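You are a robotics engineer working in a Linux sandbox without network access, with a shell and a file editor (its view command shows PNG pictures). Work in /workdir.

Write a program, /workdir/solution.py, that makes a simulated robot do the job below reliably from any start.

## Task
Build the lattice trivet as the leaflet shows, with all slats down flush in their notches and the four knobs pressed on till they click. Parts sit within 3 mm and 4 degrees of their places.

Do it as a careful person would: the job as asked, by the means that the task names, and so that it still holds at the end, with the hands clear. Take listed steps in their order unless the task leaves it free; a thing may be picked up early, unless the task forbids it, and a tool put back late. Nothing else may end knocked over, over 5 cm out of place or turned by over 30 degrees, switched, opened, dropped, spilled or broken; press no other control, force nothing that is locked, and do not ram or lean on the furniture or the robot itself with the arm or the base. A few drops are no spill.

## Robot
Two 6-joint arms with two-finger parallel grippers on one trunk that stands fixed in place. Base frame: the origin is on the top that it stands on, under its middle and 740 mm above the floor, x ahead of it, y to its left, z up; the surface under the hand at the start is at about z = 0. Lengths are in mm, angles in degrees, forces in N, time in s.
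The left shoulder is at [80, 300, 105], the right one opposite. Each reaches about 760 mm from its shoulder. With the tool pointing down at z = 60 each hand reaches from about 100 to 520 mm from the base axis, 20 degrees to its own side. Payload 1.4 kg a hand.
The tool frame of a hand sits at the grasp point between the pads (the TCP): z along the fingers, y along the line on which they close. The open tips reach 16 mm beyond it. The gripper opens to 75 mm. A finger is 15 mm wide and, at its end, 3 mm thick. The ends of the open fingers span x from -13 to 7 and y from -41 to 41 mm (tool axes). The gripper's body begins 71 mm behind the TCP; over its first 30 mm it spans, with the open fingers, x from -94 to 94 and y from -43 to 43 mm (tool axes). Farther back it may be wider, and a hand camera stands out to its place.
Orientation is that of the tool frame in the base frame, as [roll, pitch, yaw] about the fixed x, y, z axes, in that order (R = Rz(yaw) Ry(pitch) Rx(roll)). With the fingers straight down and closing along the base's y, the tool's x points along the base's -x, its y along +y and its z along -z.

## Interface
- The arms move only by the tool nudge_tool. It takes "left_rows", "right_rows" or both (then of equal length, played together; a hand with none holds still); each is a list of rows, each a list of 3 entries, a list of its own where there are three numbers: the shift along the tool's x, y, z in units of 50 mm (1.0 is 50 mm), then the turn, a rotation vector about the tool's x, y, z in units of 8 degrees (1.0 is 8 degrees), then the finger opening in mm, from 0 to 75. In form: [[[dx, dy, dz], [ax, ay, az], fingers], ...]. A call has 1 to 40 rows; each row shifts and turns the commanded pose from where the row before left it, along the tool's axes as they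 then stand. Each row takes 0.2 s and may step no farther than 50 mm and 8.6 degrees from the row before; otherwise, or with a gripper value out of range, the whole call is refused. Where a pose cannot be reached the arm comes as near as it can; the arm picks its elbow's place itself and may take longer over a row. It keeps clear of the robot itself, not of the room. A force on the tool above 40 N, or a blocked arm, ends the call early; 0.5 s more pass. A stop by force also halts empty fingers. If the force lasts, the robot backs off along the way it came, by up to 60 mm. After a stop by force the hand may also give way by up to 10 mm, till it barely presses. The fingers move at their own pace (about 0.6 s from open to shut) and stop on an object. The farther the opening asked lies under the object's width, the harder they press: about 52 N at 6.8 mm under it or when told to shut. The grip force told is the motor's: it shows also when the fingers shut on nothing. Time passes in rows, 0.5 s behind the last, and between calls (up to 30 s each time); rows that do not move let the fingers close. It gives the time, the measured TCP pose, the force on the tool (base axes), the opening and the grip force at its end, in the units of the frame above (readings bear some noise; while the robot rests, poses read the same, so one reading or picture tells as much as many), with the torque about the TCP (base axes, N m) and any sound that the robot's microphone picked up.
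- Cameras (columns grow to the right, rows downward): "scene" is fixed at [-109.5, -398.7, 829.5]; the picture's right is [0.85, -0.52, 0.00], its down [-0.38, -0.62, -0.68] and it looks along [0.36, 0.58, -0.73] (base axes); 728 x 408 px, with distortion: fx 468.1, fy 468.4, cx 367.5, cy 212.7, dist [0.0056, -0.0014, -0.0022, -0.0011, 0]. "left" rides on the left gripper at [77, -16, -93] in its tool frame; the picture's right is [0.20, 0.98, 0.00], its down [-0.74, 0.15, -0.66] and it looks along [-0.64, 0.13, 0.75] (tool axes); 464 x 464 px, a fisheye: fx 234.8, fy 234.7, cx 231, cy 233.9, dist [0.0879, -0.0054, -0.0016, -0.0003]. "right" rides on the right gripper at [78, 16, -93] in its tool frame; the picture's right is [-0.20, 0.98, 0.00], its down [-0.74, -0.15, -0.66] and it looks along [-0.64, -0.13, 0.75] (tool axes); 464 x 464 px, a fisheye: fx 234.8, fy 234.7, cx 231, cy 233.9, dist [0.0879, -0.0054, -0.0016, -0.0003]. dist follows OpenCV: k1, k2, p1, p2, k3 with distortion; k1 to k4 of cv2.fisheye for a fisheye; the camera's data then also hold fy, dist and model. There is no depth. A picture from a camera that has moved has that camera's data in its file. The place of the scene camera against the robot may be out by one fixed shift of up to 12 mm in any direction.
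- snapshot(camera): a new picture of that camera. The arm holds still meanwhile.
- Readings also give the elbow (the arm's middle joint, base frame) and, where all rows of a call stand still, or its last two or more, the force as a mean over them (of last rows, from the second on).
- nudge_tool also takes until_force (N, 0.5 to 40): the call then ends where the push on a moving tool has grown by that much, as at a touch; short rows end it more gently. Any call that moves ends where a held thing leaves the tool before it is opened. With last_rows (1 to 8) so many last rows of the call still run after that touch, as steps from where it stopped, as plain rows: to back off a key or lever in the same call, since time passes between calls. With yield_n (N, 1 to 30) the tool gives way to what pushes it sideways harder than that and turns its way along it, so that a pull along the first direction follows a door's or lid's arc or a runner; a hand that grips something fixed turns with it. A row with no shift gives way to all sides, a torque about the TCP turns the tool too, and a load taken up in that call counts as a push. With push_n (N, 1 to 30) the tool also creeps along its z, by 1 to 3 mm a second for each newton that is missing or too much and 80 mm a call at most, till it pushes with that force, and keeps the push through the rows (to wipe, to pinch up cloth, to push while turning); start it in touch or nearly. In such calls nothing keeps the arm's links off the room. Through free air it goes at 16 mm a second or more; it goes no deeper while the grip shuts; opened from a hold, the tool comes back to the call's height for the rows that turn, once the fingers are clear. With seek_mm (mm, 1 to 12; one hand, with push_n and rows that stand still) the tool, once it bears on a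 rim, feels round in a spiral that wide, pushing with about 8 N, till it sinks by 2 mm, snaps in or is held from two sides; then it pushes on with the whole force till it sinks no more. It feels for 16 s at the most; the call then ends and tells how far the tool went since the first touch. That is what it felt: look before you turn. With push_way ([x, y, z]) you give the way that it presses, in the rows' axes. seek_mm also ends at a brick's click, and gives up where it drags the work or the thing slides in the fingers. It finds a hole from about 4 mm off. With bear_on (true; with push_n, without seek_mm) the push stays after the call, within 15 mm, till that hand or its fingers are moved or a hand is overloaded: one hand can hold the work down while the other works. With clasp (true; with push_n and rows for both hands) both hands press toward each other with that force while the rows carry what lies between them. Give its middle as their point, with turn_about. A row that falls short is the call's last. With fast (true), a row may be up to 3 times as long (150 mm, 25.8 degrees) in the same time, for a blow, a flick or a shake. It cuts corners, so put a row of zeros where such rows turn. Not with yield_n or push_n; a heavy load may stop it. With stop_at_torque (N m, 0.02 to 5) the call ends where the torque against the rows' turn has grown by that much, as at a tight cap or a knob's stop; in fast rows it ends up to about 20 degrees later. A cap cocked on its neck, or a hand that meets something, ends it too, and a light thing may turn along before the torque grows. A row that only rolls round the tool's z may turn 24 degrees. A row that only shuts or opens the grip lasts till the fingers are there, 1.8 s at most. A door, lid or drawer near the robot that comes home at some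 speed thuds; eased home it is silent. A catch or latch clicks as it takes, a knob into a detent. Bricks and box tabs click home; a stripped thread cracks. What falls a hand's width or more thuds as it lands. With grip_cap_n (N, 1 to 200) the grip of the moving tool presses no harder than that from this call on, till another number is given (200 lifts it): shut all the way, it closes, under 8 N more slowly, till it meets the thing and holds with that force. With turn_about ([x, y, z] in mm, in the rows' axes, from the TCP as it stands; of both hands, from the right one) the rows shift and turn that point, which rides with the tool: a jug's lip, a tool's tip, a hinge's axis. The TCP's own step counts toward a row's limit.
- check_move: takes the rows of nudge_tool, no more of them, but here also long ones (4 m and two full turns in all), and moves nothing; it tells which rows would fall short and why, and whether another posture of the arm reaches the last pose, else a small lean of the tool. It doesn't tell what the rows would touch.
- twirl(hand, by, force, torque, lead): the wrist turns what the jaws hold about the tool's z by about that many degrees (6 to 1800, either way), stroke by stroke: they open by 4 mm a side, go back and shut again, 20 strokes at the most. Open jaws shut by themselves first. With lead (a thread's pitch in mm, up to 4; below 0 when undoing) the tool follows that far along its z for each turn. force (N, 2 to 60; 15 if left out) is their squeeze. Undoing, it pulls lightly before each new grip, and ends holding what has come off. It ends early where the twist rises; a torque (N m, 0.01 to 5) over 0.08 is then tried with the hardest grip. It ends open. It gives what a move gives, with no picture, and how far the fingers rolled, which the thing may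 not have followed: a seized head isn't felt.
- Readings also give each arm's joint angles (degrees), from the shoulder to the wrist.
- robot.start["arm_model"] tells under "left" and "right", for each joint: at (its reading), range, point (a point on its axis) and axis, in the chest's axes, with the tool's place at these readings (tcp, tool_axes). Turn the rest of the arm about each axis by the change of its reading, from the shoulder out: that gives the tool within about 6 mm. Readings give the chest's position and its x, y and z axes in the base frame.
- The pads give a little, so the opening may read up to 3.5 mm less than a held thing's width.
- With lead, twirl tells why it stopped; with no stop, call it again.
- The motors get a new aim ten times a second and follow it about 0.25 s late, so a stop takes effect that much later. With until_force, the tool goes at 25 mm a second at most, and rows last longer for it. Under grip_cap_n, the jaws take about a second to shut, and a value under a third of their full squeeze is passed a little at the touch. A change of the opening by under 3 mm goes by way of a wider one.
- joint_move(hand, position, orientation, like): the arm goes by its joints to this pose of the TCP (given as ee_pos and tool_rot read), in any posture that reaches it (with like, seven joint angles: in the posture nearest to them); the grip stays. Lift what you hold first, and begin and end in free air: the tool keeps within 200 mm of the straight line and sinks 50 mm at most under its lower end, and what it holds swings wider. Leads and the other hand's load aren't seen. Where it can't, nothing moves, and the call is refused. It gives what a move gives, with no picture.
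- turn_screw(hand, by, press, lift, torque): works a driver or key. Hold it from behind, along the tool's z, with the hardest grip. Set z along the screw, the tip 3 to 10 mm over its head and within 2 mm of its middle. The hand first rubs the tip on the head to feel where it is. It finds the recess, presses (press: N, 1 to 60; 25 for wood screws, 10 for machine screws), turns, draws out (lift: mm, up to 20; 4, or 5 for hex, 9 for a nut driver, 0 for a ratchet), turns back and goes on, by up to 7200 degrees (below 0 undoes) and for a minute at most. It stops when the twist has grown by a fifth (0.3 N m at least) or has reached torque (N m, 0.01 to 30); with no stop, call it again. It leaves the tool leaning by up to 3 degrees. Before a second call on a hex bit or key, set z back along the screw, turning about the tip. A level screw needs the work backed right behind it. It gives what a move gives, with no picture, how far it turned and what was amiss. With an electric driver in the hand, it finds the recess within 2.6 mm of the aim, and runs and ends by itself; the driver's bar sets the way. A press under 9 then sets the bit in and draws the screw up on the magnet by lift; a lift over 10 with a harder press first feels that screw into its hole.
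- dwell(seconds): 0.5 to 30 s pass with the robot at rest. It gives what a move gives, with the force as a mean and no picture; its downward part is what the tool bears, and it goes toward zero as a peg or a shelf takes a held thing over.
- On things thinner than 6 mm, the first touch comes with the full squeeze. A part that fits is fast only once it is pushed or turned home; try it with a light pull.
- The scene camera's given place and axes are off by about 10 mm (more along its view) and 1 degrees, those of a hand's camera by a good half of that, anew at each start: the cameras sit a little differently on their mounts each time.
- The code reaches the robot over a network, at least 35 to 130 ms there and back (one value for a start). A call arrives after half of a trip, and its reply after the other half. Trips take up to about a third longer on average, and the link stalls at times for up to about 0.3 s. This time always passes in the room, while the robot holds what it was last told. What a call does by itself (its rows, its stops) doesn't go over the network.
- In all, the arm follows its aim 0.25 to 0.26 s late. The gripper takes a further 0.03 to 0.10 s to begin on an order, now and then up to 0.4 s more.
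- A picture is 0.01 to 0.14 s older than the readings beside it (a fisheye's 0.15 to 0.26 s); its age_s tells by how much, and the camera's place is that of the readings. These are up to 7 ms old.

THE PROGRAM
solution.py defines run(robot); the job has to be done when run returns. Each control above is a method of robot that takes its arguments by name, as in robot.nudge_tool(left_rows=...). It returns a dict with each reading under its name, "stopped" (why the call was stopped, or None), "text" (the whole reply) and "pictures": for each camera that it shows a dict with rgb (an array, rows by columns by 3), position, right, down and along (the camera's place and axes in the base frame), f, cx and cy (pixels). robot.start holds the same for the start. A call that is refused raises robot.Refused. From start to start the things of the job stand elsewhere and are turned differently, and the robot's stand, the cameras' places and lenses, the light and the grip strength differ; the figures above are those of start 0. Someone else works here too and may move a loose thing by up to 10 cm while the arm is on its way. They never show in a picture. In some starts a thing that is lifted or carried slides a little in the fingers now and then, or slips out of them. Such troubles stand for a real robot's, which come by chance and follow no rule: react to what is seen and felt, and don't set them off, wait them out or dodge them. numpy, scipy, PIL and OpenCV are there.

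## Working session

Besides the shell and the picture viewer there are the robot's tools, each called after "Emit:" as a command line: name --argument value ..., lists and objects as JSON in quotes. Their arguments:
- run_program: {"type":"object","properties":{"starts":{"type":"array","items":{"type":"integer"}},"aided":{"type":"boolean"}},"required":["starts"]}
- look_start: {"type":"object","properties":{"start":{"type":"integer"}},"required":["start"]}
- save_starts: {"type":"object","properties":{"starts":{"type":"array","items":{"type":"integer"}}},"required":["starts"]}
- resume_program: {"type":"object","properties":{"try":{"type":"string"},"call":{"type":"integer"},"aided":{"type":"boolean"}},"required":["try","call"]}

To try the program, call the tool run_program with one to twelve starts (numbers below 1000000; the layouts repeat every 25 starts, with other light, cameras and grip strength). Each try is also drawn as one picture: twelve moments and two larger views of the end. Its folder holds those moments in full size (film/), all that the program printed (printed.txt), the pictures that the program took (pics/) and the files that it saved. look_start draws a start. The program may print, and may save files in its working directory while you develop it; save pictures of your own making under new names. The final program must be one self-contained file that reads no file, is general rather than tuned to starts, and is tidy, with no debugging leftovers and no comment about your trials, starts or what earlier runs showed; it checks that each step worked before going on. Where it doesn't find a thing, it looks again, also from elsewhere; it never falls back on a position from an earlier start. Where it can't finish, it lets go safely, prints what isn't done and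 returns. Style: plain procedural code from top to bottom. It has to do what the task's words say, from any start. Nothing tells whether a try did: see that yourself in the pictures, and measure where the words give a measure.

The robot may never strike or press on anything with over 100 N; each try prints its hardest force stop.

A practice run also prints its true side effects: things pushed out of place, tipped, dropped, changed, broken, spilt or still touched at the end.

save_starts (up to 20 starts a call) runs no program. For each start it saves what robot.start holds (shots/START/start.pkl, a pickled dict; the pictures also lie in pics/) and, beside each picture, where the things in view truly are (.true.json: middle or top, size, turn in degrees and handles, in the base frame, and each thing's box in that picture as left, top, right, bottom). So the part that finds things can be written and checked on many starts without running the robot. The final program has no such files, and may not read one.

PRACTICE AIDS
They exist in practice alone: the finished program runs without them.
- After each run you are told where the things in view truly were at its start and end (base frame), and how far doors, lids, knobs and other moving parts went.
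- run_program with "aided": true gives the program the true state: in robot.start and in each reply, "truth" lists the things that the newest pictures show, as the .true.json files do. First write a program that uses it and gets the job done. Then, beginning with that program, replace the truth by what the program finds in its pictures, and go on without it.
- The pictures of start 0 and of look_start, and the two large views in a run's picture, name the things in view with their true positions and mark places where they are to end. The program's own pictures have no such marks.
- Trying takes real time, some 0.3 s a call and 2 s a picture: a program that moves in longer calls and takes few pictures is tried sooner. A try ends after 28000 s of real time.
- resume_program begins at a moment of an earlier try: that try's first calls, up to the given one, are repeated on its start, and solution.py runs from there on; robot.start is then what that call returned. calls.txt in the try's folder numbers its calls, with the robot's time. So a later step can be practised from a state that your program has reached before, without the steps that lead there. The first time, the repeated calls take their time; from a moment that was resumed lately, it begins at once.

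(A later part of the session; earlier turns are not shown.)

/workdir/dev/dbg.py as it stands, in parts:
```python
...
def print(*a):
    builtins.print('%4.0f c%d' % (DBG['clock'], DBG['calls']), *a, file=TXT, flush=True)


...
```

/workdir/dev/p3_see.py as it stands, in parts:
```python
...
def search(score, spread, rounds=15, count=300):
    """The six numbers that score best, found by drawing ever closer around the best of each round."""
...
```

Emit:
run_program --starts '[250,251,255,257,263,266,272,273,258,259,274,269]' --aided true

```text
start 250: the program ran to its end; ended at 511 s after 200 calls; force stops 0; side effects: none; picture: runs/024_start250/film.png
truly, at the start (base frame, mm): trivet frame middle [246.0, 233.0, 18.0], turned -95.0 degrees; long slat middle [111.0, 503.0, 10.0], turned -90.0 degrees; long slat middle [175.0, 542.0, 10.0], turned -104.0 degrees; long slat middle [259.0, 546.0, 10.0], turned -80.0 degrees; long slat middle [313.0, 512.0, 10.0], turned -90.0 degrees; short slat middle [238.0, -76.0, 10.0], turned -3.0 degrees; short slat middle [272.0, 66.0, 10.0], turned 6.0 degrees; short slat middle [272.0, 12.0, 10.0], turned -1.0 degrees; short slat middle [272.0, -138.0, 10.0], turned -4.0 degrees; short slat middle [258.0, -28.0, 10.0], turned -5.0 degrees; corner knob middle [435.0, 531.0, 11.0], turned 125.0 degrees; corner knob middle [434.0, 429.0, 11.0], turned 57.0 degrees; corner knob middle [359.0, 482.0, 11.0], turned 67.0 degrees; corner knob middle [349.0, 429.0, 11.0], turned 111.0 degrees; tall glass middle [618.0, -279.0, 75.0], turned -70.0 degrees; art brush middle [627.0, -261.0, 125.0], turned 25.0 degrees
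truly, at the end (base frame, mm): trivet frame middle [246.0, 233.0, 18.0], turned -95.0 degrees; long slat middle [111.0, 503.0, 10.0], turned -90.0 degrees; long slat middle [175.0, 542.0, 10.0], turned -104.0 degrees; long slat middle [259.0, 546.0, 10.0], turned -80.0 degrees; long slat middle [313.0, 512.0, 10.0], turned -90.0 degrees; short slat middle [239.0, 157.0, 18.0], turned -5.0 degrees; short slat middle [272.0, 66.0, 10.0], turned 6.0 degrees; short slat middle [272.0, 12.0, 10.0], turned -1.0 degrees; short slat middle [272.0, -138.0, 10.0], turned -4.0 degrees; short slat middle [258.0, -28.0, 10.0], turned -5.0 degrees; corner knob middle [435.0, 531.0, 11.0], turned 125.0 degrees; corner knob middle [434.0, 429.0, 11.0], turned 57.0 degrees; corner knob middle [359.0, 482.0, 11.0], turned 67.0 degrees; corner knob middle [349.0, 429.0, 11.0], turned 111.0 degrees

start 251: the program ran to its end; ended at 383 s after 157 calls; force stops 0; side effects: none; picture: runs/024_start251/film.png
truly, at the start (base frame, mm): trivet frame middle [322.0, 195.0, 18.0], turned -137.0 degrees; long slat middle [394.0, 498.0, 10.0], turned -157.0 degrees; long slat middle [508.0, 470.0, 10.0], turned -126.0 degrees; long slat middle [530.0, 378.0, 10.0], turned -132.0 degrees; long slat middle [600.0, 384.0, 10.0], turned -131.0 degrees; short slat middle [108.0, 6.0, 10.0], turned -43.0 degrees; short slat middle [219.0, 68.0, 10.0], turned -48.0 degrees; short slat middle [208.0, 34.0, 10.0], turned -45.0 degrees; short slat middle [170.0, -158.0, 10.0], turned -40.0 degrees; short slat middle [214.0, -39.0, 10.0], turned -52.0 degrees; corner knob middle [712.0, 337.0, 11.0], turned 34.0 degrees; corner knob middle [613.0, 330.0, 11.0],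 turned 47.0 degrees; corner knob middle [583.0, 291.0, 11.0], turned 44.0 degrees; corner knob middle [548.0, 235.0, 11.0], turned 52.0 degrees; art brush middle [258.0, -416.0, 125.0], turned -20.0 degrees; art brush middle [261.0, -429.0, 126.0], turned -17.0 degrees
truly, at the end (base frame, mm): trivet frame middle [322.0, 195.0, 18.0], turned -137.0 degrees; long slat middle [359.0, 155.0, 18.0], turned -137.0 degrees; long slat middle [508.0, 470.0, 10.0], turned -126.0 degrees; long slat middle [530.0, 378.0, 10.0], turned -132.0 degrees; long slat middle [600.0, 384.0, 10.0], turned -131.0 degrees; short slat middle [108.0, 6.0, 10.0], turned -43.0 degrees; short slat middle [219.0, 68.0, 10.0], turned -48.0 degrees; short slat middle [208.0, 34.0, 10.0], turned -45.0 degrees; short slat middle [170.0, -158.0, 10.0], turned -40.0 degrees; short slat middle [214.0, -39.0, 10.0], turned -52.0 degrees; corner knob middle [712.0, 337.0, 11.0], turned 34.0 degrees; corner knob middle [613.0, 330.0, 11.0], turned 47.0 degrees; corner knob middle [583.0, 291.0, 11.0], turned 44.0 degrees; corner knob middle [548.0, 235.0, 11.0], turned 52.0 degrees; art brush middle [258.0, -416.0, 125.0], turned -20.0 degrees; art brush middle [261.0, -429.0, 126.0], turned -17.0 degrees

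start 255: the program ran to its end; ended at 419 s after 171 calls; force stops 0; side effects: none; picture: runs/024_start255/film.png
truly, at the start (base frame, mm): trivet frame middle [283.0, 131.0, 18.0], turned -81.0 degrees; long slat middle [146.0, 410.0, 10.0], turned -96.0 degrees; long slat middle [196.0, 429.0, 10.0], turned -86.0 degrees; long slat middle [270.0, 439.0, 10.0], turned -96.0 degrees; long slat middle [328.0, 423.0, 10.0], turned -89.0 degrees; short slat middle [269.0, -165.0, 10.0], turned 0.0 degrees; short slat middle [252.0, -40.0, 10.0], turned -5.0 degrees; short slat middle [270.0, -86.0, 10.0], turned 2.0 degrees; short slat middle [350.0, -249.0, 10.0], turned 1.0 degrees; short slat middle [230.0, -127.0, 10.0], turned 1.0 degrees; corner knob middle [469.0, 444.0, 11.0], turned 99.0 degrees; corner knob middle [431.0, 409.0, 11.0], turned 92.0 degrees; corner knob middle [366.0, 367.0, 11.0], turned 76.0 degrees; corner knob middle [366.0, 304.0, 11.0], turned 98.0 degrees; art brush middle [627.0, -361.0, 125.0], turned 25.0 degrees; tall glass middle [618.0, -379.0, 75.0], turned -70.0 degrees
truly, at the end (base frame, mm): trivet frame middle [283.0, 131.0, 18.0], turned -81.0 degrees; long slat middle [146.0, 410.0, 10.0], turned -96.0 degrees; long slat middle [142.0, 563.0, 6.0], turned -134.0 degrees; long slat middle [230.0, 124.0, 18.0], turned 99.0 degrees; long slat middle [328.0, 423.0, 10.0], turned -89.0 degrees; short slat middle [269.0, -165.0, 10.0], turned 0.0 degrees; short slat middle [252.0, -40.0, 10.0], turned -5.0 degrees; short slat middle [270.0, -86.0, 10.0], turned 2.0 degrees; short slat middle [350.0, -249.0, 10.0], turned 1.0 degrees; short slat middle [230.0, -127.0, 10.0], turned 1.0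 degrees; corner knob middle [469.0, 444.0, 11.0], turned 99.0 degrees; corner knob middle [431.0, 409.0, 11.0], turned 92.0 degrees; corner knob middle [366.0, 367.0, 11.0], turned 76.0 degrees; corner knob middle [366.0, 304.0, 11.0], turned 98.0 degrees; leaflet middle [540.0, 119.0, 133.0], turned -92.0 degrees

start 257: the program ran to its end; ended at 406 s after 158 calls; force stops 0; side effects: none; picture: runs/024_start257/film.png
truly, at the start (base frame, mm): trivet frame middle [242.0, 227.0, 18.0], turned -80.0 degrees; long slat middle [72.0, 507.0, 10.0], turned -84.0 degrees; long slat middle [196.0, 507.0, 10.0], turned -108.0 degrees; long slat middle [278.0, 522.0, 10.0], turned -90.0 degrees; long slat middle [324.0, 517.0, 10.0], turned -88.0 degrees; short slat middle [281.0, -63.0, 10.0], turned -3.0 degrees; short slat middle [286.0, 60.0, 10.0], turned 2.0 degrees; short slat middle [286.0, 7.0, 10.0], turned 1.0 degrees; short slat middle [243.0, -157.0, 10.0], turned 35.0 degrees; short slat middle [273.0, -23.0, 10.0], turned 0.0 degrees; corner knob middle [373.0, 580.0, 11.0], turned 88.0 degrees; corner knob middle [366.0, 537.0, 11.0], turned 95.0 degrees; corner knob middle [368.0, 451.0, 11.0], turned 85.0 degrees; corner knob middle [367.0, 395.0, 11.0], turned 90.0 degrees; tall glass middle [618.0, -279.0, 75.0], turned -70.0 degrees; art brush middle [627.0, -261.0, 125.0], turned 25.0 degrees
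truly, at the end (base frame, mm): trivet frame middle [242.0, 227.0, 18.0], turned -80.0 degrees; long slat middle [72.0, 507.0, 10.0], turned -84.0 degrees; long slat middle [196.0, 507.0, 10.0], turned -108.0 degrees; long slat middle [278.0, 522.0, 10.0], turned -90.0 degrees; long slat middle [324.0, 517.0, 10.0], turned -88.0 degrees; short slat middle [281.0, -63.0, 10.0], turned -3.0 degrees; short slat middle [286.0, 60.0, 10.0], turned 2.0 degrees; short slat middle [228.0, 302.0, 18.0], turned 10.0 degrees; short slat middle [243.0, -157.0, 10.0], turned 35.0 degrees; short slat middle [273.0, -23.0, 10.0], turned 0.0 degrees; corner knob middle [373.0, 580.0, 11.0], turned 88.0 degrees; corner knob middle [366.0, 537.0, 11.0], turned 95.0 degrees; corner knob middle [367.0, 395.0, 11.0], turned 90.0 degrees; leaflet middle [505.0, 344.0, 133.0], turned -88.0 degrees

start 263: the program ran to its end; ended at 160 s after 72 calls; force stops 0; side effects: tv short0 is still touched; picture: runs/024_start263/film.png
truly, at the start (base frame, mm): trivet frame middle [335.0, 194.0, 18.0], turned -127.0 degrees; long slat middle [457.0, 491.0, 10.0], turned -104.0 degrees; long slat middle [531.0, 416.0, 10.0], turned -135.0 degrees; long slat middle [549.0, 384.0, 10.0], turned -136.0 degrees; long slat middle [612.0, 381.0, 10.0], turned -139.0 degrees; short slat middle [103.0, 10.0, 10.0], turned -46.0 degrees; short slat middle [237.0, 53.0, 10.0], turned -43.0 degrees; short slat middle [223.0, 15.0, 10.0], turned -44.0 degrees; short slat middle [149.0, -149.0, 10.0], turned -73.0 degrees; short slat middle [190.0, -23.0, 10.0], turned -45.0 degrees; corner knob middle [728.0, 277.0, 11.0], turned 59.0 degrees; corner knob middle [642.0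, 297.0, 11.0], turned 52.0 degrees; corner knob middle [646.0, 217.0, 11.0], turned 12.0 degrees; corner knob middle [546.0, 162.0, 11.0], turned 31.0 degrees; art brush middle [258.0, -416.0, 125.0], turned -20.0 degrees; art brush middle [261.0, -429.0, 126.0], turned -17.0 degrees
truly, at the end (base frame, mm): trivet frame middle [335.0, 194.0, 18.0], turned -127.0 degrees; long slat middle [457.0, 491.0, 10.0], turned -104.0 degrees; long slat middle [531.0, 416.0, 10.0], turned -135.0 degrees; long slat middle [549.0, 384.0, 10.0], turned -136.0 degrees; long slat middle [612.0, 381.0, 10.0], turned -139.0 degrees; short slat middle [360.0, 18.0, 205.0], turned -57.0 degrees; short slat middle [237.0, 53.0, 10.0], turned -43.0 degrees; short slat middle [223.0, 15.0, 10.0], turned -44.0 degrees; short slat middle [149.0, -149.0, 10.0], turned -73.0 degrees; short slat middle [190.0, -23.0, 10.0], turned -45.0 degrees; corner knob middle [728.0, 277.0, 11.0], turned 59.0 degrees; corner knob middle [642.0, 297.0, 11.0], turned 52.0 degrees; corner knob middle [646.0, 217.0, 11.0], turned 12.0 degrees; corner knob middle [546.0, 162.0, 11.0], turned 31.0 degrees; leaflet middle [504.0, -128.0, 133.0], turned -133.0 degrees; art brush middle [258.0, -416.0, 125.0], turned -20.0 degrees

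start 266: the program ran to its end; ended at 399 s after 167 calls; force stops 0; side effects: none; picture: runs/024_start266/film.png
truly, at the start (base frame, mm): trivet frame middle [365.0, 179.0, 18.0], turned -133.0 degrees; long slat middle [490.0, 438.0, 10.0], turned -131.0 degrees; long slat middle [390.0, 461.0, 10.0], turned -137.0 degrees; long slat middle [543.0, 390.0, 10.0], turned -144.0 degrees; long slat middle [606.0, 357.0, 10.0], turned -134.0 degrees; short slat middle [217.0, -106.0, 10.0], turned -41.0 degrees; short slat middle [256.0, 46.0, 10.0], turned -44.0 degrees; short slat middle [229.0, 13.0, 10.0], turned -47.0 degrees; short slat middle [169.0, -157.0, 10.0], turned -57.0 degrees; short slat middle [175.0, 9.0, 10.0], turned -51.0 degrees; corner knob middle [684.0, 375.0, 11.0], turned 40.0 degrees; corner knob middle [638.0, 330.0, 11.0], turned 38.0 degrees; corner knob middle [581.0, 277.0, 11.0], turned 32.0 degrees; corner knob middle [557.0, 243.0, 11.0], turned 53.0 degrees; art brush middle [258.0, -416.0, 125.0], turned -20.0 degrees; art brush middle [261.0, -429.0, 126.0], turned -17.0 degrees
truly, at the end (base frame, mm): trivet frame middle [365.0, 179.0, 18.0], turned -133.0 degrees; long slat middle [490.0, 438.0, 10.0], turned -131.0 degrees; long slat middle [405.0, 142.0, 18.0], turned -133.0 degrees; long slat middle [543.0, 390.0, 10.0], turned -144.0 degrees; long slat middle [606.0, 357.0, 10.0], turned -134.0 degrees; short slat middle [217.0, -106.0, 10.0], turned -41.0 degrees; short slat middle [256.0, 46.0, 10.0], turned -44.0 degrees; short slat middle [229.0, 13.0, 10.0], turned -47.0 degrees; short slat middle [169.0, -157.0, 10.0], turned -57.0 degrees; short slat middle [175.0, 9.0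, 10.0], turned -51.0 degrees; corner knob middle [684.0, 375.0, 11.0], turned 40.0 degrees; corner knob middle [638.0, 330.0, 11.0], turned 38.0 degrees; corner knob middle [581.0, 277.0, 11.0], turned 32.0 degrees; corner knob middle [557.0, 243.0, 11.0], turned 53.0 degrees; art brush middle [258.0, -416.0, 125.0], turned -20.0 degrees; art brush middle [261.0, -429.0, 126.0], turned -17.0 degrees

start 272: the program ran to its end; ended at 389 s after 161 calls; force stops 0; side effects: none; picture: runs/024_start272/film.png
truly, at the start (base frame, mm): trivet frame middle [343.0, 202.0, 18.0], turned -131.0 degrees; long slat middle [380.0, 481.0, 10.0], turned -118.0 degrees; long slat middle [527.0, 424.0, 10.0], turned -137.0 degrees; long slat middle [485.0, 455.0, 10.0], turned -137.0 degrees; long slat middle [575.0, 408.0, 10.0], turned -129.0 degrees; short slat middle [147.0, -14.0, 10.0], turned -48.0 degrees; short slat middle [210.0, 93.0, 10.0], turned -48.0 degrees; short slat middle [234.0, 10.0, 10.0], turned -43.0 degrees; short slat middle [132.0, -89.0, 10.0], turned -63.0 degrees; short slat middle [185.0, 6.0, 10.0], turned -49.0 degrees; corner knob middle [713.0, 313.0, 11.0], turned 57.0 degrees; corner knob middle [504.0, 268.0, 11.0], turned 55.0 degrees; corner knob middle [581.0, 308.0, 11.0], turned 8.0 degrees; corner knob middle [542.0, 239.0, 11.0], turned 31.0 degrees; art brush middle [258.0, -416.0, 125.0], turned -20.0 degrees; art brush middle [261.0, -429.0, 126.0], turned -17.0 degrees
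truly, at the end (base frame, mm): trivet frame middle [343.0, 202.0, 18.0], turned -131.0 degrees; long slat middle [380.0, 481.0, 10.0], turned -118.0 degrees; long slat middle [527.0, 424.0, 10.0], turned -137.0 degrees; long slat middle [485.0, 455.0, 10.0], turned -137.0 degrees; long slat middle [575.0, 408.0, 10.0], turned -129.0 degrees; short slat middle [147.0, -14.0, 10.0], turned -48.0 degrees; short slat middle [318.0, 174.0, 18.0], turned -41.0 degrees; short slat middle [234.0, 10.0, 10.0], turned -43.0 degrees; short slat middle [132.0, -89.0, 10.0], turned -63.0 degrees; short slat middle [185.0, 6.0, 10.0], turned -49.0 degrees; corner knob middle [713.0, 313.0, 11.0], turned 57.0 degrees; corner knob middle [504.0, 268.0, 11.0], turned 55.0 degrees; corner knob middle [581.0, 308.0, 11.0], turned 8.0 degrees; corner knob middle [542.0, 239.0, 11.0], turned 31.0 degrees; art brush middle [258.0, -416.0, 125.0], turned -20.0 degrees; art brush middle [261.0, -429.0, 126.0], turned -17.0 degrees

start 273: the program ran to its end; ended at 372 s after 153 calls; force stops 0; side effects: none; picture: runs/024_start273/film.png
truly, at the start (base frame, mm): trivet frame middle [327.0, 196.0, 18.0], turned -140.0 degrees; long slat middle [477.0, 452.0, 10.0], turned -131.0 degrees; long slat middle [507.0, 408.0, 10.0], turned -138.0 degrees; long slat middle [581.0, 409.0, 10.0], turned -135.0 degrees; long slat middle [622.0, 269.0, 10.0], turned -133.0 degrees; short slat middle [185.0, -58.0, 10.0], turned -42.0 degrees; short slat middle [204.0, 84.0, 10.0], turned -47.0 degrees; short slat middle [208.0, 34.0, 10.0], turned -45.0 degrees; short slat middle [146.0, -136.0, 10.0], turned -28.0 degrees; short slat middle [141.0, 36.0,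 10.0], turned -45.0 degrees; corner knob middle [659.0, 366.0, 11.0], turned 62.0 degrees; corner knob middle [497.0, 269.0, 11.0], turned 14.0 degrees; corner knob middle [577.0, 339.0, 11.0], turned 18.0 degrees; corner knob middle [552.0, 291.0, 11.0], turned 33.0 degrees; art brush middle [258.0, -416.0, 125.0], turned -20.0 degrees; art brush middle [261.0, -429.0, 126.0], turned -17.0 degrees
truly, at the end (base frame, mm): trivet frame middle [327.0, 196.0, 18.0], turned -140.0 degrees; long slat middle [477.0, 452.0, 10.0], turned -131.0 degrees; long slat middle [507.0, 408.0, 10.0], turned -138.0 degrees; long slat middle [581.0, 409.0, 10.0], turned -135.0 degrees; long slat middle [622.0, 269.0, 10.0], turned -133.0 degrees; short slat middle [185.0, -58.0, 10.0], turned -42.0 degrees; short slat middle [204.0, 84.0, 10.0], turned -47.0 degrees; short slat middle [269.0, 147.0, 18.0], turned -50.0 degrees; short slat middle [146.0, -136.0, 10.0], turned -28.0 degrees; short slat middle [141.0, 36.0, 10.0], turned -45.0 degrees; corner knob middle [659.0, 366.0, 11.0], turned 62.0 degrees; corner knob middle [497.0, 269.0, 11.0], turned 14.0 degrees; corner knob middle [577.0, 339.0, 11.0], turned 18.0 degrees; corner knob middle [552.0, 291.0, 11.0], turned 33.0 degrees; art brush middle [258.0, -416.0, 125.0], turned -20.0 degrees; art brush middle [261.0, -429.0, 126.0], turned -17.0 degrees

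start 258: the program ran to its end; ended at 182 s after 82 calls; force stops 0; side effects: tv long0 is still touched; picture: runs/024_start258/film.png
truly, at the start (base frame, mm): trivet frame middle [254.0, 177.0, 18.0], turned -96.0 degrees; long slat middle [177.0, 462.0, 10.0], turned -99.0 degrees; long slat middle [237.0, 465.0, 10.0], turned -89.0 degrees; long slat middle [280.0, 475.0, 10.0], turned -87.0 degrees; long slat middle [326.0, 471.0, 10.0], turned -88.0 degrees; short slat middle [276.0, -112.0, 10.0], turned -6.0 degrees; short slat middle [208.0, 12.0, 10.0], turned -4.0 degrees; short slat middle [264.0, -30.0, 10.0], turned -3.0 degrees; short slat middle [265.0, -194.0, 10.0], turned -4.0 degrees; short slat middle [273.0, -73.0, 10.0], turned 0.0 degrees; corner knob middle [380.0, 504.0, 11.0], turned 86.0 degrees; corner knob middle [415.0, 380.0, 11.0], turned 114.0 degrees; corner knob middle [390.0, 424.0, 11.0], turned 90.0 degrees; corner knob middle [409.0, 311.0, 11.0], turned 125.0 degrees; tall glass middle [618.0, -329.0, 75.0], turned -70.0 degrees; art brush middle [638.0, -337.0, 126.0], turned -20.0 degrees
truly, at the end (base frame, mm): trivet frame middle [254.0, 177.0, 18.0], turned -96.0 degrees; long slat middle [360.0, 39.0, 210.0], turned 124.0 degrees; long slat middle [237.0, 465.0, 10.0], turned -89.0 degrees; long slat middle [280.0, 475.0, 10.0], turned -87.0 degrees; long slat middle [326.0, 471.0, 10.0], turned -88.0 degrees; short slat middle [276.0, -112.0, 10.0], turned -6.0 degrees; short slat middle [208.0, 12.0, 10.0], turned -4.0 degrees; short slat middle [264.0, -30.0, 10.0], turned -3.0 degrees; short slat middle [265.0, -194.0, 10.0], turned -4.0 degrees; short slat middle [273.0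, -73.0, 10.0], turned 0.0 degrees; corner knob middle [380.0, 504.0, 11.0], turned 86.0 degrees; corner knob middle [415.0, 380.0, 11.0], turned 114.0 degrees; corner knob middle [390.0, 424.0, 11.0], turned 90.0 degrees; corner knob middle [409.0, 311.0, 11.0], turned 125.0 degrees; leaflet middle [557.0, 255.0, 133.0], turned -88.0 degrees; art brush middle [638.0, -337.0, 126.0], turned -20.0 degrees

start 259: the program ran to its end; ended at 413 s after 168 calls; force stops 0; side effects: none; picture: runs/024_start259/film.png
truly, at the start (base frame, mm): trivet frame middle [249.0, 136.0, 18.0], turned -85.0 degrees; long slat middle [171.0, 410.0, 10.0], turned -83.0 degrees; long slat middle [234.0, 461.0, 10.0], turned -88.0 degrees; long slat middle [277.0, 428.0, 10.0], turned -92.0 degrees; long slat middle [313.0, 412.0, 10.0], turned -90.0 degrees; short slat middle [292.0, -159.0, 10.0], turned -1.0 degrees; short slat middle [265.0, -35.0, 10.0], turned 9.0 degrees; short slat middle [259.0, -87.0, 10.0], turned 2.0 degrees; short slat middle [217.0, -231.0, 10.0], turned -22.0 degrees; short slat middle [273.0, -123.0, 10.0], turned 0.0 degrees; corner knob middle [378.0, 491.0, 11.0], turned 86.0 degrees; corner knob middle [477.0, 309.0, 11.0], turned 127.0 degrees; corner knob middle [376.0, 386.0, 11.0], turned 69.0 degrees; corner knob middle [354.0, 322.0, 11.0], turned 105.0 degrees; art brush middle [627.0, -361.0, 125.0], turned 25.0 degrees; tall glass middle [618.0, -379.0, 75.0], turned -70.0 degrees
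truly, at the end (base frame, mm): trivet frame middle [249.0, 136.0, 18.0], turned -85.0 degrees; long slat middle [196.0, 131.0, 18.0], turned 95.0 degrees; long slat middle [234.0, 461.0, 10.0], turned -88.0 degrees; long slat middle [277.0, 428.0, 10.0], turned -92.0 degrees; long slat middle [313.0, 412.0, 10.0], turned -90.0 degrees; short slat middle [292.0, -159.0, 10.0], turned -1.0 degrees; short slat middle [265.0, -35.0, 10.0], turned 9.0 degrees; short slat middle [259.0, -87.0, 10.0], turned 2.0 degrees; short slat middle [217.0, -231.0, 10.0], turned -22.0 degrees; short slat middle [273.0, -123.0, 10.0], turned 0.0 degrees; corner knob middle [378.0, 491.0, 11.0], turned 86.0 degrees; corner knob middle [477.0, 309.0, 11.0], turned 127.0 degrees; corner knob middle [376.0, 386.0, 11.0], turned 69.0 degrees; corner knob middle [354.0, 322.0, 11.0], turned 105.0 degrees

start 274: the program ran to its end; ended at 441 s after 182 calls; force stops 0; side effects: none; picture: runs/024_start274/film.png
truly, at the start (base frame, mm): trivet frame middle [372.0, 172.0, 18.0], turned -136.0 degrees; long slat middle [347.0, 410.0, 10.0], turned -121.0 degrees; long slat middle [525.0, 469.0, 10.0], turned -126.0 degrees; long slat middle [552.0, 400.0, 10.0], turned -129.0 degrees; long slat middle [609.0, 373.0, 10.0], turned -137.0 degrees; short slat middle [144.0, -40.0, 10.0], turned -45.0 degrees; short slat middle [262.0, 55.0, 10.0], turned -40.0 degrees; short slat middle [184.0, 62.0, 10.0], turned -48.0 degrees; short slat middle [117.0, -126.0, 10.0], turned -14.0 degrees; short slat middle [191.0, -36.0, 10.0], turned -47.0 degrees; corner knob middle [729.0, 310.0, 11.0], turned 6.0 degrees; corner knob middle [660.0, 270.0, 11.0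], turned 28.0 degrees; corner knob middle [608.0, 316.0, 11.0], turned 39.0 degrees; corner knob middle [549.0, 254.0, 11.0], turned 29.0 degrees; art brush middle [258.0, -416.0, 125.0], turned -20.0 degrees; art brush middle [261.0, -429.0, 126.0], turned -17.0 degrees
truly, at the end (base frame, mm): trivet frame middle [373.0, 171.0, 18.0], turned -136.0 degrees; long slat middle [411.0, 133.0, 18.0], turned -136.0 degrees; long slat middle [525.0, 469.0, 10.0], turned -126.0 degrees; long slat middle [552.0, 400.0, 10.0], turned -129.0 degrees; long slat middle [609.0, 373.0, 10.0], turned -137.0 degrees; short slat middle [144.0, -40.0, 10.0], turned -45.0 degrees; short slat middle [262.0, 55.0, 10.0], turned -40.0 degrees; short slat middle [184.0, 62.0, 10.0], turned -48.0 degrees; short slat middle [117.0, -126.0, 10.0], turned -14.0 degrees; short slat middle [191.0, -36.0, 10.0], turned -47.0 degrees; corner knob middle [729.0, 310.0, 11.0], turned 6.0 degrees; corner knob middle [660.0, 270.0, 11.0], turned 28.0 degrees; corner knob middle [608.0, 316.0, 11.0], turned 39.0 degrees; corner knob middle [549.0, 254.0, 11.0], turned 29.0 degrees; art brush middle [258.0, -416.0, 125.0], turned -20.0 degrees; art brush middle [261.0, -429.0, 126.0], turned -17.0 degrees

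start 269: the program ran to its end; ended at 153 s after 72 calls; force stops 0; side effects: tv short1 is still touched; picture: runs/024_start269/film.png
truly, at the start (base frame, mm): trivet frame middle [271.0, 173.0, 18.0], turned -95.0 degrees; long slat middle [132.0, 462.0, 10.0], turned -87.0 degrees; long slat middle [199.0, 466.0, 10.0], turned -86.0 degrees; long slat middle [271.0, 465.0, 10.0], turned -86.0 degrees; long slat middle [326.0, 498.0, 10.0], turned -90.0 degrees; short slat middle [336.0, -117.0, 10.0], turned -3.0 degrees; short slat middle [258.0, 1.0, 10.0], turned 2.0 degrees; short slat middle [279.0, -43.0, 10.0], turned -2.0 degrees; short slat middle [269.0, -180.0, 10.0], turned -18.0 degrees; short slat middle [314.0, -80.0, 10.0], turned 3.0 degrees; corner knob middle [400.0, 545.0, 11.0], turned 80.0 degrees; corner knob middle [414.0, 383.0, 11.0], turned 70.0 degrees; corner knob middle [374.0, 424.0, 11.0], turned 89.0 degrees; corner knob middle [439.0, 342.0, 11.0], turned 91.0 degrees; art brush middle [627.0, -311.0, 125.0], turned 25.0 degrees; tall glass middle [618.0, -329.0, 75.0], turned -70.0 degrees
truly, at the end (base frame, mm): trivet frame middle [271.0, 173.0, 18.0], turned -95.0 degrees; long slat middle [132.0, 462.0, 10.0], turned -87.0 degrees; long slat middle [199.0, 466.0, 10.0], turned -86.0 degrees; long slat middle [271.0, 465.0, 10.0], turned -86.0 degrees; long slat middle [326.0, 498.0, 10.0], turned -90.0 degrees; short slat middle [336.0, -117.0, 10.0], turned -3.0 degrees; short slat middle [311.0, -107.0, 129.0], turned -125.0 degrees; short slat middle [279.0, -43.0, 10.0], turned -2.0 degrees; short slat middle [269.0, -180.0, 10.0], turned -18.0 degrees; short slat middle [314.0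, -80.0, 10.0], turned 3.0 degrees; corner knob middle [400.0, 545.0, 11.0], turned 80.0 degrees; corner knob middle [414.0, 383.0, 11.0], turned 70.0 degrees; corner knob middle [374.0, 424.0, 11.0], turned 89.0 degrees; corner knob middle [439.0, 342.0, 11.0], turned 91.0 degrees; leaflet middle [570.0, 146.0, 133.0], turned -90.0 degrees; art brush middle [627.0, -311.0, 125.0], turned 25.0 degrees
```

```bash
cd /workdir; for s in 263 258 269; do echo "== $s"; grep -B9 -m1 "TROUBLE" runs/024_start$s/log.txt | cut -c1-130; done; for s in 250 255 274; do echo "== $s"; awk '/STAGED/{f=1} f' runs/024_start$s/log.txt | grep "STAGE\|HANDED\|SEEN.*90\|TROUBLE\|part: \|STOP\|Error\|BUILT\|PUT" | sed 's/np.float64//' | cut -c1-110 | head -24; done; echo; for d in runs/024_start*; do awk '/STAGED/{f=1} f' $d/log.txt | grep -A8 HANDED | grep -m1 LOAD; done
```

```text
== 263
 132 c62 TAKEN pale 11.3 [-0.72  0.3  -0.51 -0.03  0.5  -0.45]
 132 c62 MEET [326.25  47.28 242.58] [ 0.92 -0.22 -0.32] [297.2  -49.12 171.93] [ 0.02  0.85 -0.53]
 140 c64    move 25 z243 miss [-1.82  0.08 -1.74  0.26  0.35 -0.27] F [1.0, -1.3, 0.8] w 10.7
 145 c66    move 17 z199 miss [ 1.58 -0.69 -0.33 -0.75  0.08 -0.28] F [2.5, 0.5, 2.8] w 50.1
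 149 c67    move 10 z170 miss [-0.53 -1.17 -0.07 -0.08  0.65 -0.1 ] F [0.7, 0.2, 1.7] w 50.1
 150 c68    fingers right 0.0
 152 c69    fingers right 49.5
 155 c70    move 7 z199 miss [ 1.19 -1.94 -3.49 -0.3   0.46  0.1 ] F [1.4, 0.5, -0.1] w 49.5
 160 c72    move 17 z375 miss [-3.09 -0.52  0.09 -0.13 -0.54 -0.35] F [-1.0, -0.7, -2.0] w 49.5
 160 c72 hand_over TROUBLE the other hand did not get hold of the slat
== 258
 158 c72 HANDED to right 18.5
 158 c72 MEET [423.08 -59.58 241.1 ] [ 0.51  0.35 -0.79] [306.05  99.   169.8 ] [ 0.74  0.05 -0.67]
 164 c74    move 17 z241 miss [ 1.31 -3.55 -0.6  -0.35  0.13 -0.35] F [0.4, -0.8, 0.6] w 18.4
 169 c76    move 14 z205 miss [ 1.24 -3.35 -0.95 -0.48  0.15 -0.09] F [1.1, 0.5, -0.4] w 50.0
 172 c77    move 10 z168 miss [ 0.65 -1.87 -1.04  0.34 -0.19 -0.29] F [-1.9, 0.9, -1.4] w 50.0
 174 c78    fingers left 0.0
 175 c79    fingers left 50.0
 178 c80    move 7 z205 miss [-0.68  1.25 -3.91  0.75  0.62  0.04] F [0.7, 1.3, -3.0] w 50.2
 182 c82    move 14 z375 miss [ 0.88 -1.01  1.01  0.17 -0.21  0.06] F [-0.2, 0.5, -5.1] w 50.2
 182 c82 hand_over TROUBLE the other hand did not get hold of the slat
== 269
 127 c62 TAKEN red 11.1 [-2.41  0.24 -0.05  0.23  0.28 -0.31]
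 127 c62 MEET [349.22 -76.45 142.95] [ 0.79 -0.61 -0.05] [ 287.48 -186.06  142.14] [ 0.27  0.44 -0.86]
 136 c64    move 30 z143 miss [-0.66  0.61 -4.05  1.09  0.44  0.14] F [0.1, -0.6, -0.5] w 11.1
 140 c66    move 13 z183 miss [ 0.58 -0.12 -0.63 -0.15  0.07 -0.23] F [-0.2, 0.1, -0.6] w 50.0
 143 c67    move 10 z136 miss [-0.14  0.76  4.47  0.13  0.22 -0.06] F [1.8, -0.1, 3.7] w 50.0
 145 c68    fingers right 0.0
 146 c69    fingers right 49.5
 149 c70    move 7 z183 miss [-0.39  0.2  -0.51 -0.27 -0.05 -0.03] F [-0.5, -0.1, 0.0] w 49.5
 153 c72    move 13 z375 miss [ 1.24 -0.31  0.35  0.01 -0.38 -0.18] F [-0.1, 0.4, -0.8] w 49.5
 153 c72 hand_over TROUBLE the other hand did not get hold of the slat
== 250
 208 c90 STAGED (495,369,9)
 214 c93   SEEN pale (270, '(496,370,10)', (-4.1)) [0, 90, 180, 270]
 222 c96   SEEN pale (270, '(496,369,10)', (-4.2)) [0, 90, 180, 270]
 228 c98   SEEN pale (90, '(496,368,10)', (-1.4)) [90, 270]
 276 c114 HANDED to right 10.7
 304 c124 HANDED to left 11.1
 330 c132 PUT
 330 c132 PUT
 337 c135   SEEN pale (180, '(495,369,9)', (-3.0)) [0, 90, 180, 270]
 344 c138   SEEN pale (180, '(496,369,9)', (-3.3)) [0, 90, 180, 270]
 397 c155 HANDED to right 11.4
 425 c165 HANDED to left 11.0
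 451 c173 PUT
 451 c173 PUT
 458 c176   SEEN pale (0, '(498,372,9)', (-4.0)) [0, 90, 180, 270]
 500 c196 BUILT pale
== 255
 214 c90 STAGED (452,500,-33)
 219 c93   SEEN long None [0, 90, 180, 270]
 219 c93   SEEN long (270, '(463,499,146)', (-2.6)) [0, 90, 180, 270]
 228 c96   SEEN long (270, '(462,499,147)', (-3.2)) [0, 90, 180, 270]
 235 c98   SEEN long (90, '(462,498,-33)', (-3.0)) [90, 270]
 273 c112 hand_over TROUBLE the other hand did not get hold of the slat
 273 c112 long part: the other hand did not get hold of the slat
 319 c128 PUT
 325 c131   SEEN long (90, '(132,571,45)', (2.0)) [0, 90, 180, 270]
 333 c134   SEEN long (90, '(132,572,45)', (1.0)) [0, 90, 180, 270]
 341 c136   SEEN long (90, '(132,571,45)', (1.7)) [90, 270]
 349 c139    STOP stopped in row 12 (left hand): the held thing left the tool; the commanded pose is now the m
 350 c140 follow TROUBLE the move was cut short: stopped in row 12 (left hand): the held thing left the tool; 
 350 c140 pick_up TROUBLE the move was cut short: stopped in row 12 (left hand): the held thing left the tool;
 350 c140 take TROUBLE the move was cut short: stopped in row 12 (left hand): the held thing left the tool; th
 350 c140 long part: the move was cut short: stopped in row 12 (left hand): the held thing left the tool; the 
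 359 c145   SEEN long (0, '(257,439,83)', (-0.7)) [0, 90, 180, 270]
 407 c167 BUILT long
== 274
 220 c93 STAGED (261,431,-177)
 226 c96   SEEN long (270, '(254,432,3)', (0.8)) [0, 90, 180, 270]
 233 c99   SEEN long (270, '(255,433,3)', (-0.6)) [0, 90, 180, 270]
 240 c101   SEEN long None [90, 270]
 240 c101 take TROUBLE the long part has gone
 240 c101 long part: the long part has gone
 250 c106   SEEN long (270, '(254,431,2)', (0.8)) [0, 90, 180, 270]
 258 c109   SEEN long (270, '(254,431,3)', (0.7)) [0, 90, 180, 270]
 265 c111   SEEN long (270, '(254,431,3)', (0.8)) [90, 270]
 307 c126 HANDED to right 11.1
 335 c136 HANDED to left 11.3
 355 c143 PUT
 355 c143 PUT
 362 c146   SEEN long (0, '(356,358,39)', (-1.0)) [0, 90, 180, 270]
 428 c178 BUILT long

 317 c128    LOAD [-89.92   0.7   21.55  -0.1  -28.11  -0.22]
 304 c124    LOAD [-109.24   -0.09   14.86    0.01  -35.19    0.02]
 329 c127    LOAD [-84.34   0.26  18.39  -0.04 -28.14  -0.09]
 319 c133    LOAD [-110.1     1.15   14.1    -0.13  -29.24   -0.3 ]
 303 c126    LOAD [-110.78   -0.08   20.77    0.02  -30.25   -0.16]
 272 c117    LOAD [70.96 -0.31 23.05 -0.3   6.93 -0.13]
 282 c117    LOAD [-83.26  -0.29  15.65   0.03 -27.58   0.16]
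 340 c139    LOAD [104.44  -0.53   9.78  58.45  -0.11 170.07]
```

```bash
cd /workdir; ls runs/024_start269/film/ | tr '\n' ' '; python3 - <<'E'
import cv2,glob,numpy as np
ims=[]
for s in (269,263):
    f=sorted(glob.glob('runs/024_start%d/film/*'%s)); print(f[-4:])
    ims.append(np.hstack([cv2.resize(cv2.imread(x),(728,408)) for x in f[-4:-2]]))
cv2.imwrite('dev/a.png',np.vstack(ims))
E
```

```text
00_0s.png 01_16s.png 02_25s.png 03_41s.png 04_67s.png 05_76s.png 06_91s.png 07_103s.png 08_119s.png 09_136s.png 10_143s.png 11_153s.png ['runs/024_start269/film/08_119s.png', 'runs/024_start269/film/09_136s.png', 'runs/024_start269/film/10_143s.png', 'runs/024_start269/film/11_153s.png']
['runs/024_start263/film/08_125s.png', 'runs/024_start263/film/09_132s.png', 'runs/024_start263/film/10_149s.png', 'runs/024_start263/film/11_160s.png']
```

View /workdir/dev/a.png

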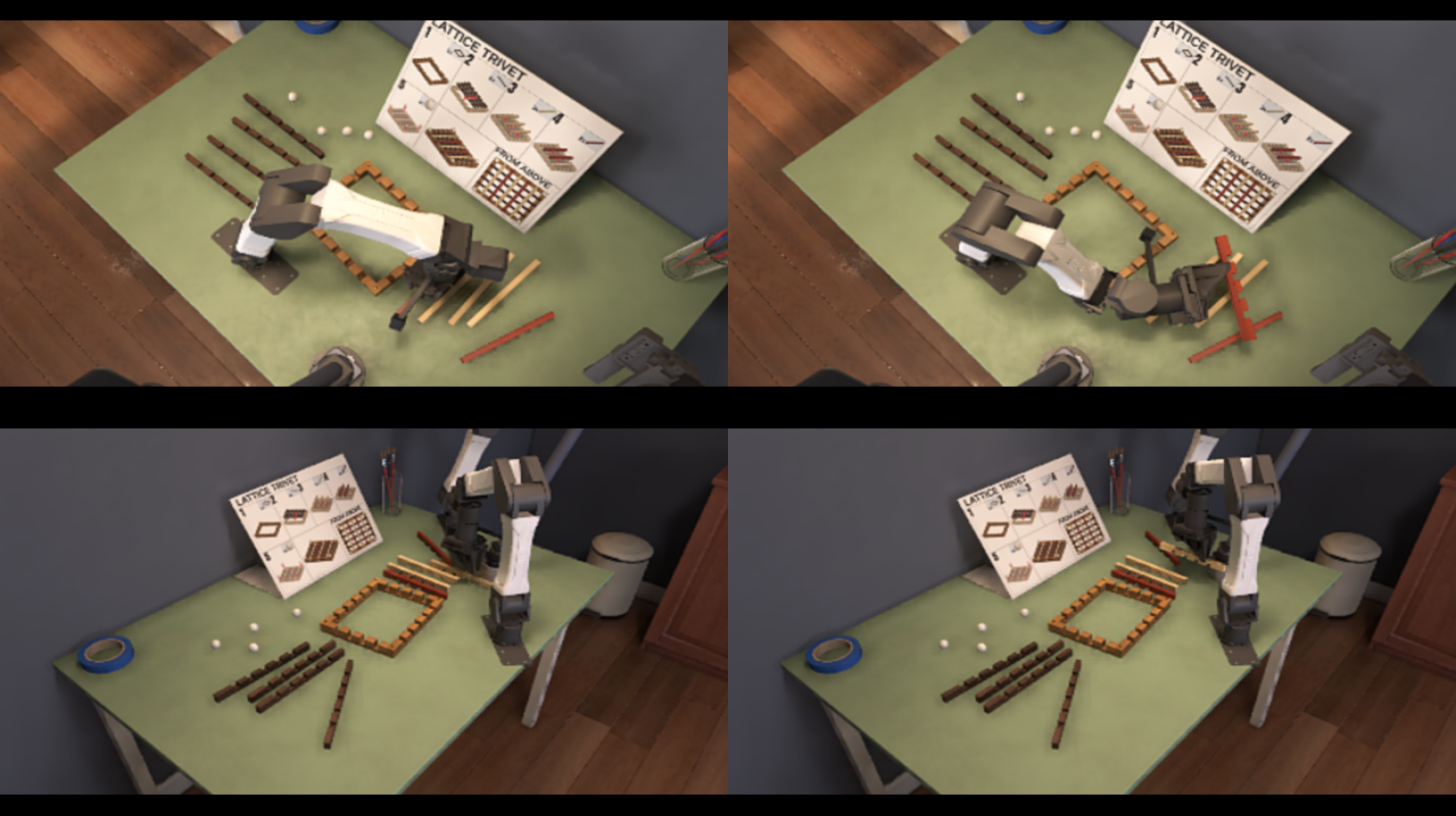

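```bash
cd /workdir; python3 - <<'E'
import cv2,glob,numpy as np
a=cv2.imread('runs/024_start269/film/10_143s.png'); b=cv2.imread('runs/024_start263/film/10_149s.png'); print(a.shape)
h,w=a.shape[:2]; k=w/728
cv2.imwrite('dev/a.png',np.hstack([cv2.resize(a[int(170*k):int(390*k),int(390*k):int(660*k)],(700,570),interpolation=cv2.INTER_CUBIC),cv2.resize(b[int(20*k):int(240*k),int(340*k):int(610*k)],(700,570),interpolation=cv2.INTER_CUBIC)]))
E
grep "KNOWN" runs/024_start{269,263,258,255}/log.txt | cut -c1-190
```

```text
(400, 640, 3)
runs/024_start269/log.txt:  50 c31 KNOWN left [-0.08  0.05 -1.28 -4.68 -0.55  0.47 -0.49  0.51  0.08] cam [-2.05 -0.72 11.61  0.01  0.2  -0.53] frame (297,172,85) leaflet (500,144,-1) cpu 19
runs/024_start269/log.txt:  94 c51 KNOWN right [-2.28  0.86 -1.01  2.23  1.33 -2.86 -0.15  0.31 -0.27] cam [ 3.37  2.38 -1.77 -0.23 -0.06  0.51] frame (297,172,85) leaflet (500,144,-1) cpu 9
runs/024_start263/log.txt:  52 c31 KNOWN left [ 0.13  0.26 -0.75 -0.04  2.22 -2.58 -0.05 -0.03 -0.03] cam [10.49  2.23  0.64 -0.53 -0.26 -0.29] frame (339,199,53) leaflet (438,-60,-42) cpu 1
runs/024_start263/log.txt:  94 c48 KNOWN right [ -0.33 -19.01  15.04  -4.36   1.79  -0.19  -6.02  -2.32 -12.72] cam [ 0.71 -0.87  5.24 -0.16 -0.14  0.54] frame (339,199,53) leaflet (438,-60,
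runs/024_start258/log.txt:  52 c31 KNOWN left [-0.09 -0.27 -1.2  -3.52 -1.47 -2.46 -0.77  0.15  0.05] cam [13.1  -5.52 -8.74  0.03 -0.24 -0.57] frame (273,178,83) leaflet (476,252,1) cpu 17.
runs/024_start258/log.txt:  95 c51 KNOWN right [-1.09  1.03 -1.22  1.45  1.47 -8.03 -0.09 -0.56 -0.77] cam [-1.45  6.89  0.91  0.24 -0.17  0.31] frame (273,178,83) leaflet (476,252,1) cpu 10
runs/024_start255/log.txt:  52 c31 KNOWN left [-0.04 -0.7   0.43  2.56 -0.47 -1.46 -0.75  0.14  0.  ] cam [-1.92 -0.48  9.95 -0.39 -0.47 -0.33] frame (272,131,-82) leaflet (434,122,-1) cpu 1
runs/024_start255/log.txt:  96 c51 KNOWN right [ 1.91  0.2  -0.73 -1.75  1.93  1.54 -0.27 -0.08 -0.69] cam [-3.37  3.   12.5  -0.26  0.05  0.61] frame (272,131,-82) leaflet (434,122,-1) cpu 
```

View /workdir/dev/a.png

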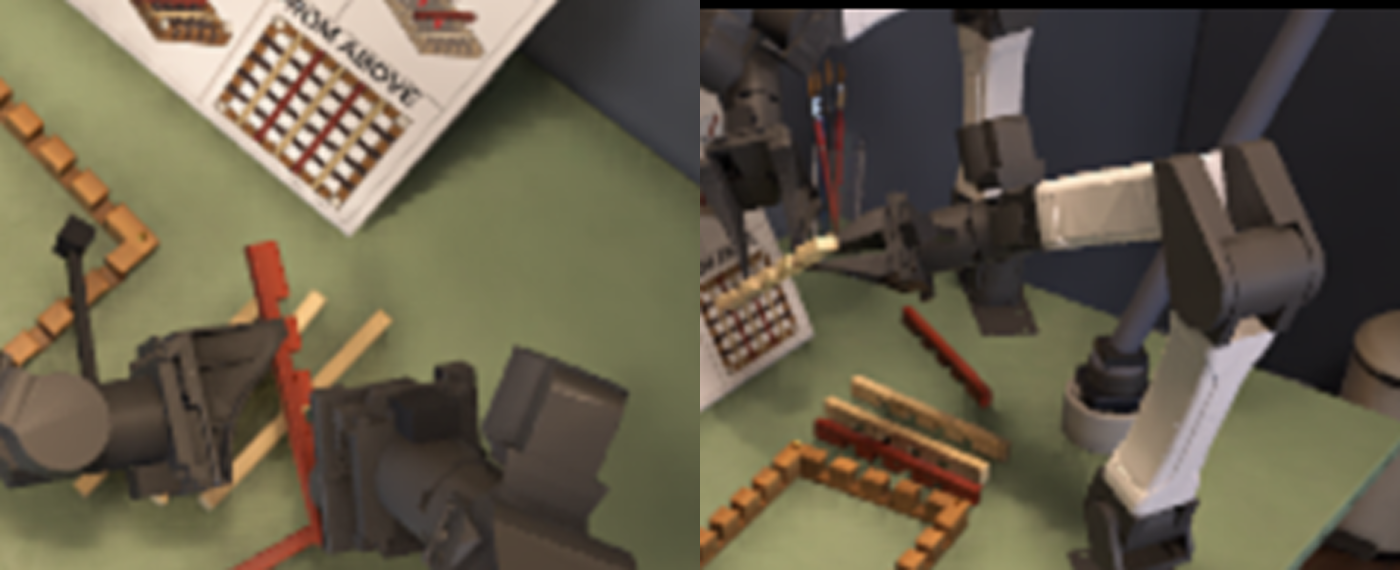

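```bash
cd /workdir; python3 - <<'E'
import glob,re,numpy as np
for side in('left','right'):
    E=[]
    for f in sorted(glob.glob('runs/01[7-9]_*/log.txt')+glob.glob('runs/02[0-4]_*/log.txt')):
        L=open(f).read().split('\n')
        for i,l in enumerate(L):
            m=re.search(r'KNOWN %s \[(.*?)\]'%side,l)
            if m:
                e=np.array(m[1].split(),float); E.append(e)
                fits=[re.search(r'hits (\d+) share ([\d.]+)',x).groups() for x in L[max(0,i-12):i] if 'fit v' in x and ' n166' not in x and x.split()[1]==l.split()[1]]
                if abs(e[:6]).max()>5.2 or abs(e[6:]).max()>1.3 or (side=='right' and f>'runs/023'and min(float(b) for a,b in fits)<.6): print(side,f[5:-8],e,fits)
    E=np.array(E); print(side,len(E),'median abs',np.median(abs(E),0).round(2),'p95',np.percentile(abs(E),95,axis=0).round(2))
E
grep -B9 "KNOWN right" runs/024_start263/log.txt | cut -c1-120
```

```text
left 020_start36 [ 0.03  0.12 -1.25 -4.1   2.97  5.46  0.41 -0.92 -0.31] [('442', '0.90'), ('476', '0.83'), ('754', '0.84'), ('1124', '0.82'), ('583', '0.80')]
left 021_start115 [ 0.23 -1.06 -0.35  1.23  4.26 -1.94 -1.8   0.45 -0.09] [('576', '0.70'), ('720', '0.76'), ('952', '0.82'), ('659', '0.75')]
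left 021_start121 [ 0.19 -0.89  0.33 -0.19  2.19 -5.24 -0.96  0.47  0.27] [('1571', '0.78'), ('1186', '0.79'), ('1558', '0.75'), ('1662', '0.82')]
left 109 median abs [0.08 0.26 0.56 0.74 0.97 2.25 0.41 0.25 0.16] p95 [0.24 1.26 1.31 3.51 2.68 5.13 1.01 0.79 0.72]
right 020_start33 [-1.08  0.87  0.19  0.99  1.1  -7.94  1.14 -0.41  0.03] [('1302', '0.84'), ('1148', '0.81'), ('792', '0.79')]
right 023_start229 [ 0.11  0.04 -0.47  2.17  3.8  -5.79 -0.81  0.93  1.44] [('548', '0.70'), ('891', '0.68'), ('882', '0.72')]
right 023_start238 [-0.28  0.19  0.2   2.69  2.05  0.61 -0.16 -0.09 -0.07] [('261', '0.40'), ('826', '0.74'), ('941', '0.75')]
right 023_start241 [-1.05 -5.85  2.91 -2.69 -1.99 -2.86 -2.82 -0.09  1.73] [('411', '0.51'), ('522', '0.80'), ('947', '0.74'), ('961', '0.74')]
right 023_start247 [ 0.96 -5.78  2.2  -1.49  2.74  3.2  -2.71 -1.12  0.07] [('445', '0.72'), ('359', '0.51'), ('407', '0.51'), ('842', '0.68'), ('934', '0.72')]
right 023_start248 [-1.17 -6.18  2.28 -1.   -1.38 -5.88 -3.32 -0.49  5.53] [('406', '0.46'), ('199', '0.34'), ('643', '0.78'), ('1008', '0.76'), ('1017', '0.77')]
right 024_start258 [-1.09  1.03 -1.22  1.45  1.47 -8.03 -0.09 -0.56 -0.77] [('511', '0.81'), ('465', '0.76'), ('479', '0.81'), ('1047', '0.80'), ('1020', '0.82')]
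right 024_start263 [ -0.33 -19.01  15.04  -4.36   1.79  -0.19  -6.02  -2.32 -12.72] [('332', '0.48'), ('905', '0.80'), ('1005', '0.80')]
right 024_start269 [-2.28  0.86 -1.01  2.23  1.33 -2.86 -0.15  0.31 -0.27] [('514', '0.79'), ('324', '0.57'), ('420', '0.78'), ('1014', '0.78'), ('990', '0.76')]
right 024_start272 [ 1.04 -0.11 -0.11 -0.    2.65  1.16 -0.47  0.53  1.33] [('571', '0.84'), ('958', '0.78'), ('1028', '0.81')]
right 024_start273 [ 0.07 -0.15  0.76 -0.99 -0.16  0.59  0.15 -0.37  0.03] [('292', '0.37'), ('853', '0.72'), ('922', '0.72')]
right 024_start274 [ 1.23 -0.72 -0.56 -1.93 -0.13 -0.06 -0.78  0.55  1.44] [('670', '0.86'), ('885', '0.69'), ('873', '0.70')]
right 60 median abs [0.41 0.58 0.56 1.54 1.25 0.78 0.4  0.24 0.2 ] p95 [1.84 5.78 2.2  4.42 3.45 5.79 2.72 0.81 1.45]
  82 c38    move 7 z150 miss [ 0.38  0.43 -2.4  -0.5   0.06  0.  ] F [2.0, 0.7, 0.1] w 75.1
  86 c41    move 15 z150 miss [ 0.14  0.03 -2.7  -0.79  0.18 -0.  ] F [1.2, 1.5, 1.4] w 75.1
  90 c44    move 10 z150 miss [-0.32 -0.93 -1.3  -0.4  -0.    0.27] F [-0.3, 1.1, 0.4] w 75.1
  94 c47    move 10 z150 miss [ 0.73  0.74 -6.9  -0.56  0.31  0.  ] F [-1.1, -0.9, -2.2] w 75.1
  94 c48       fit v36 n166 hits 157 share 0.95 [-0.13  0.06  0.91  0.16  0.14 -0.54]
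  94 c48       fit v42 n1392 hits 332 share 0.48 [-0.66  1.12 -0.22 -0.17 -0.87  0.82]
  94 c48       fit v45 n1425 hits 905 share 0.80 [-2.41  1.37  3.52 -0.89  0.6   0.09]
  94 c48       fit v48 n1431 hits 1005 share 0.80 [ 0.29  0.34  1.15 -0.17  0.33  0.16]
  94 c48    parts l(460,505,75)0.45 l(540,430,45)0.45 l(560,398,45)0.44 p(165,-48,135)0.70 p(200,-15,135)0.61 p(85,-22,1
  94 c48 KNOWN right [ -0.33 -19.01  15.04  -4.36   1.79  -0.19  -6.02  -2.32 -12.72] cam [ 0.71 -0.87  5.24 -0.16 -0.14
```

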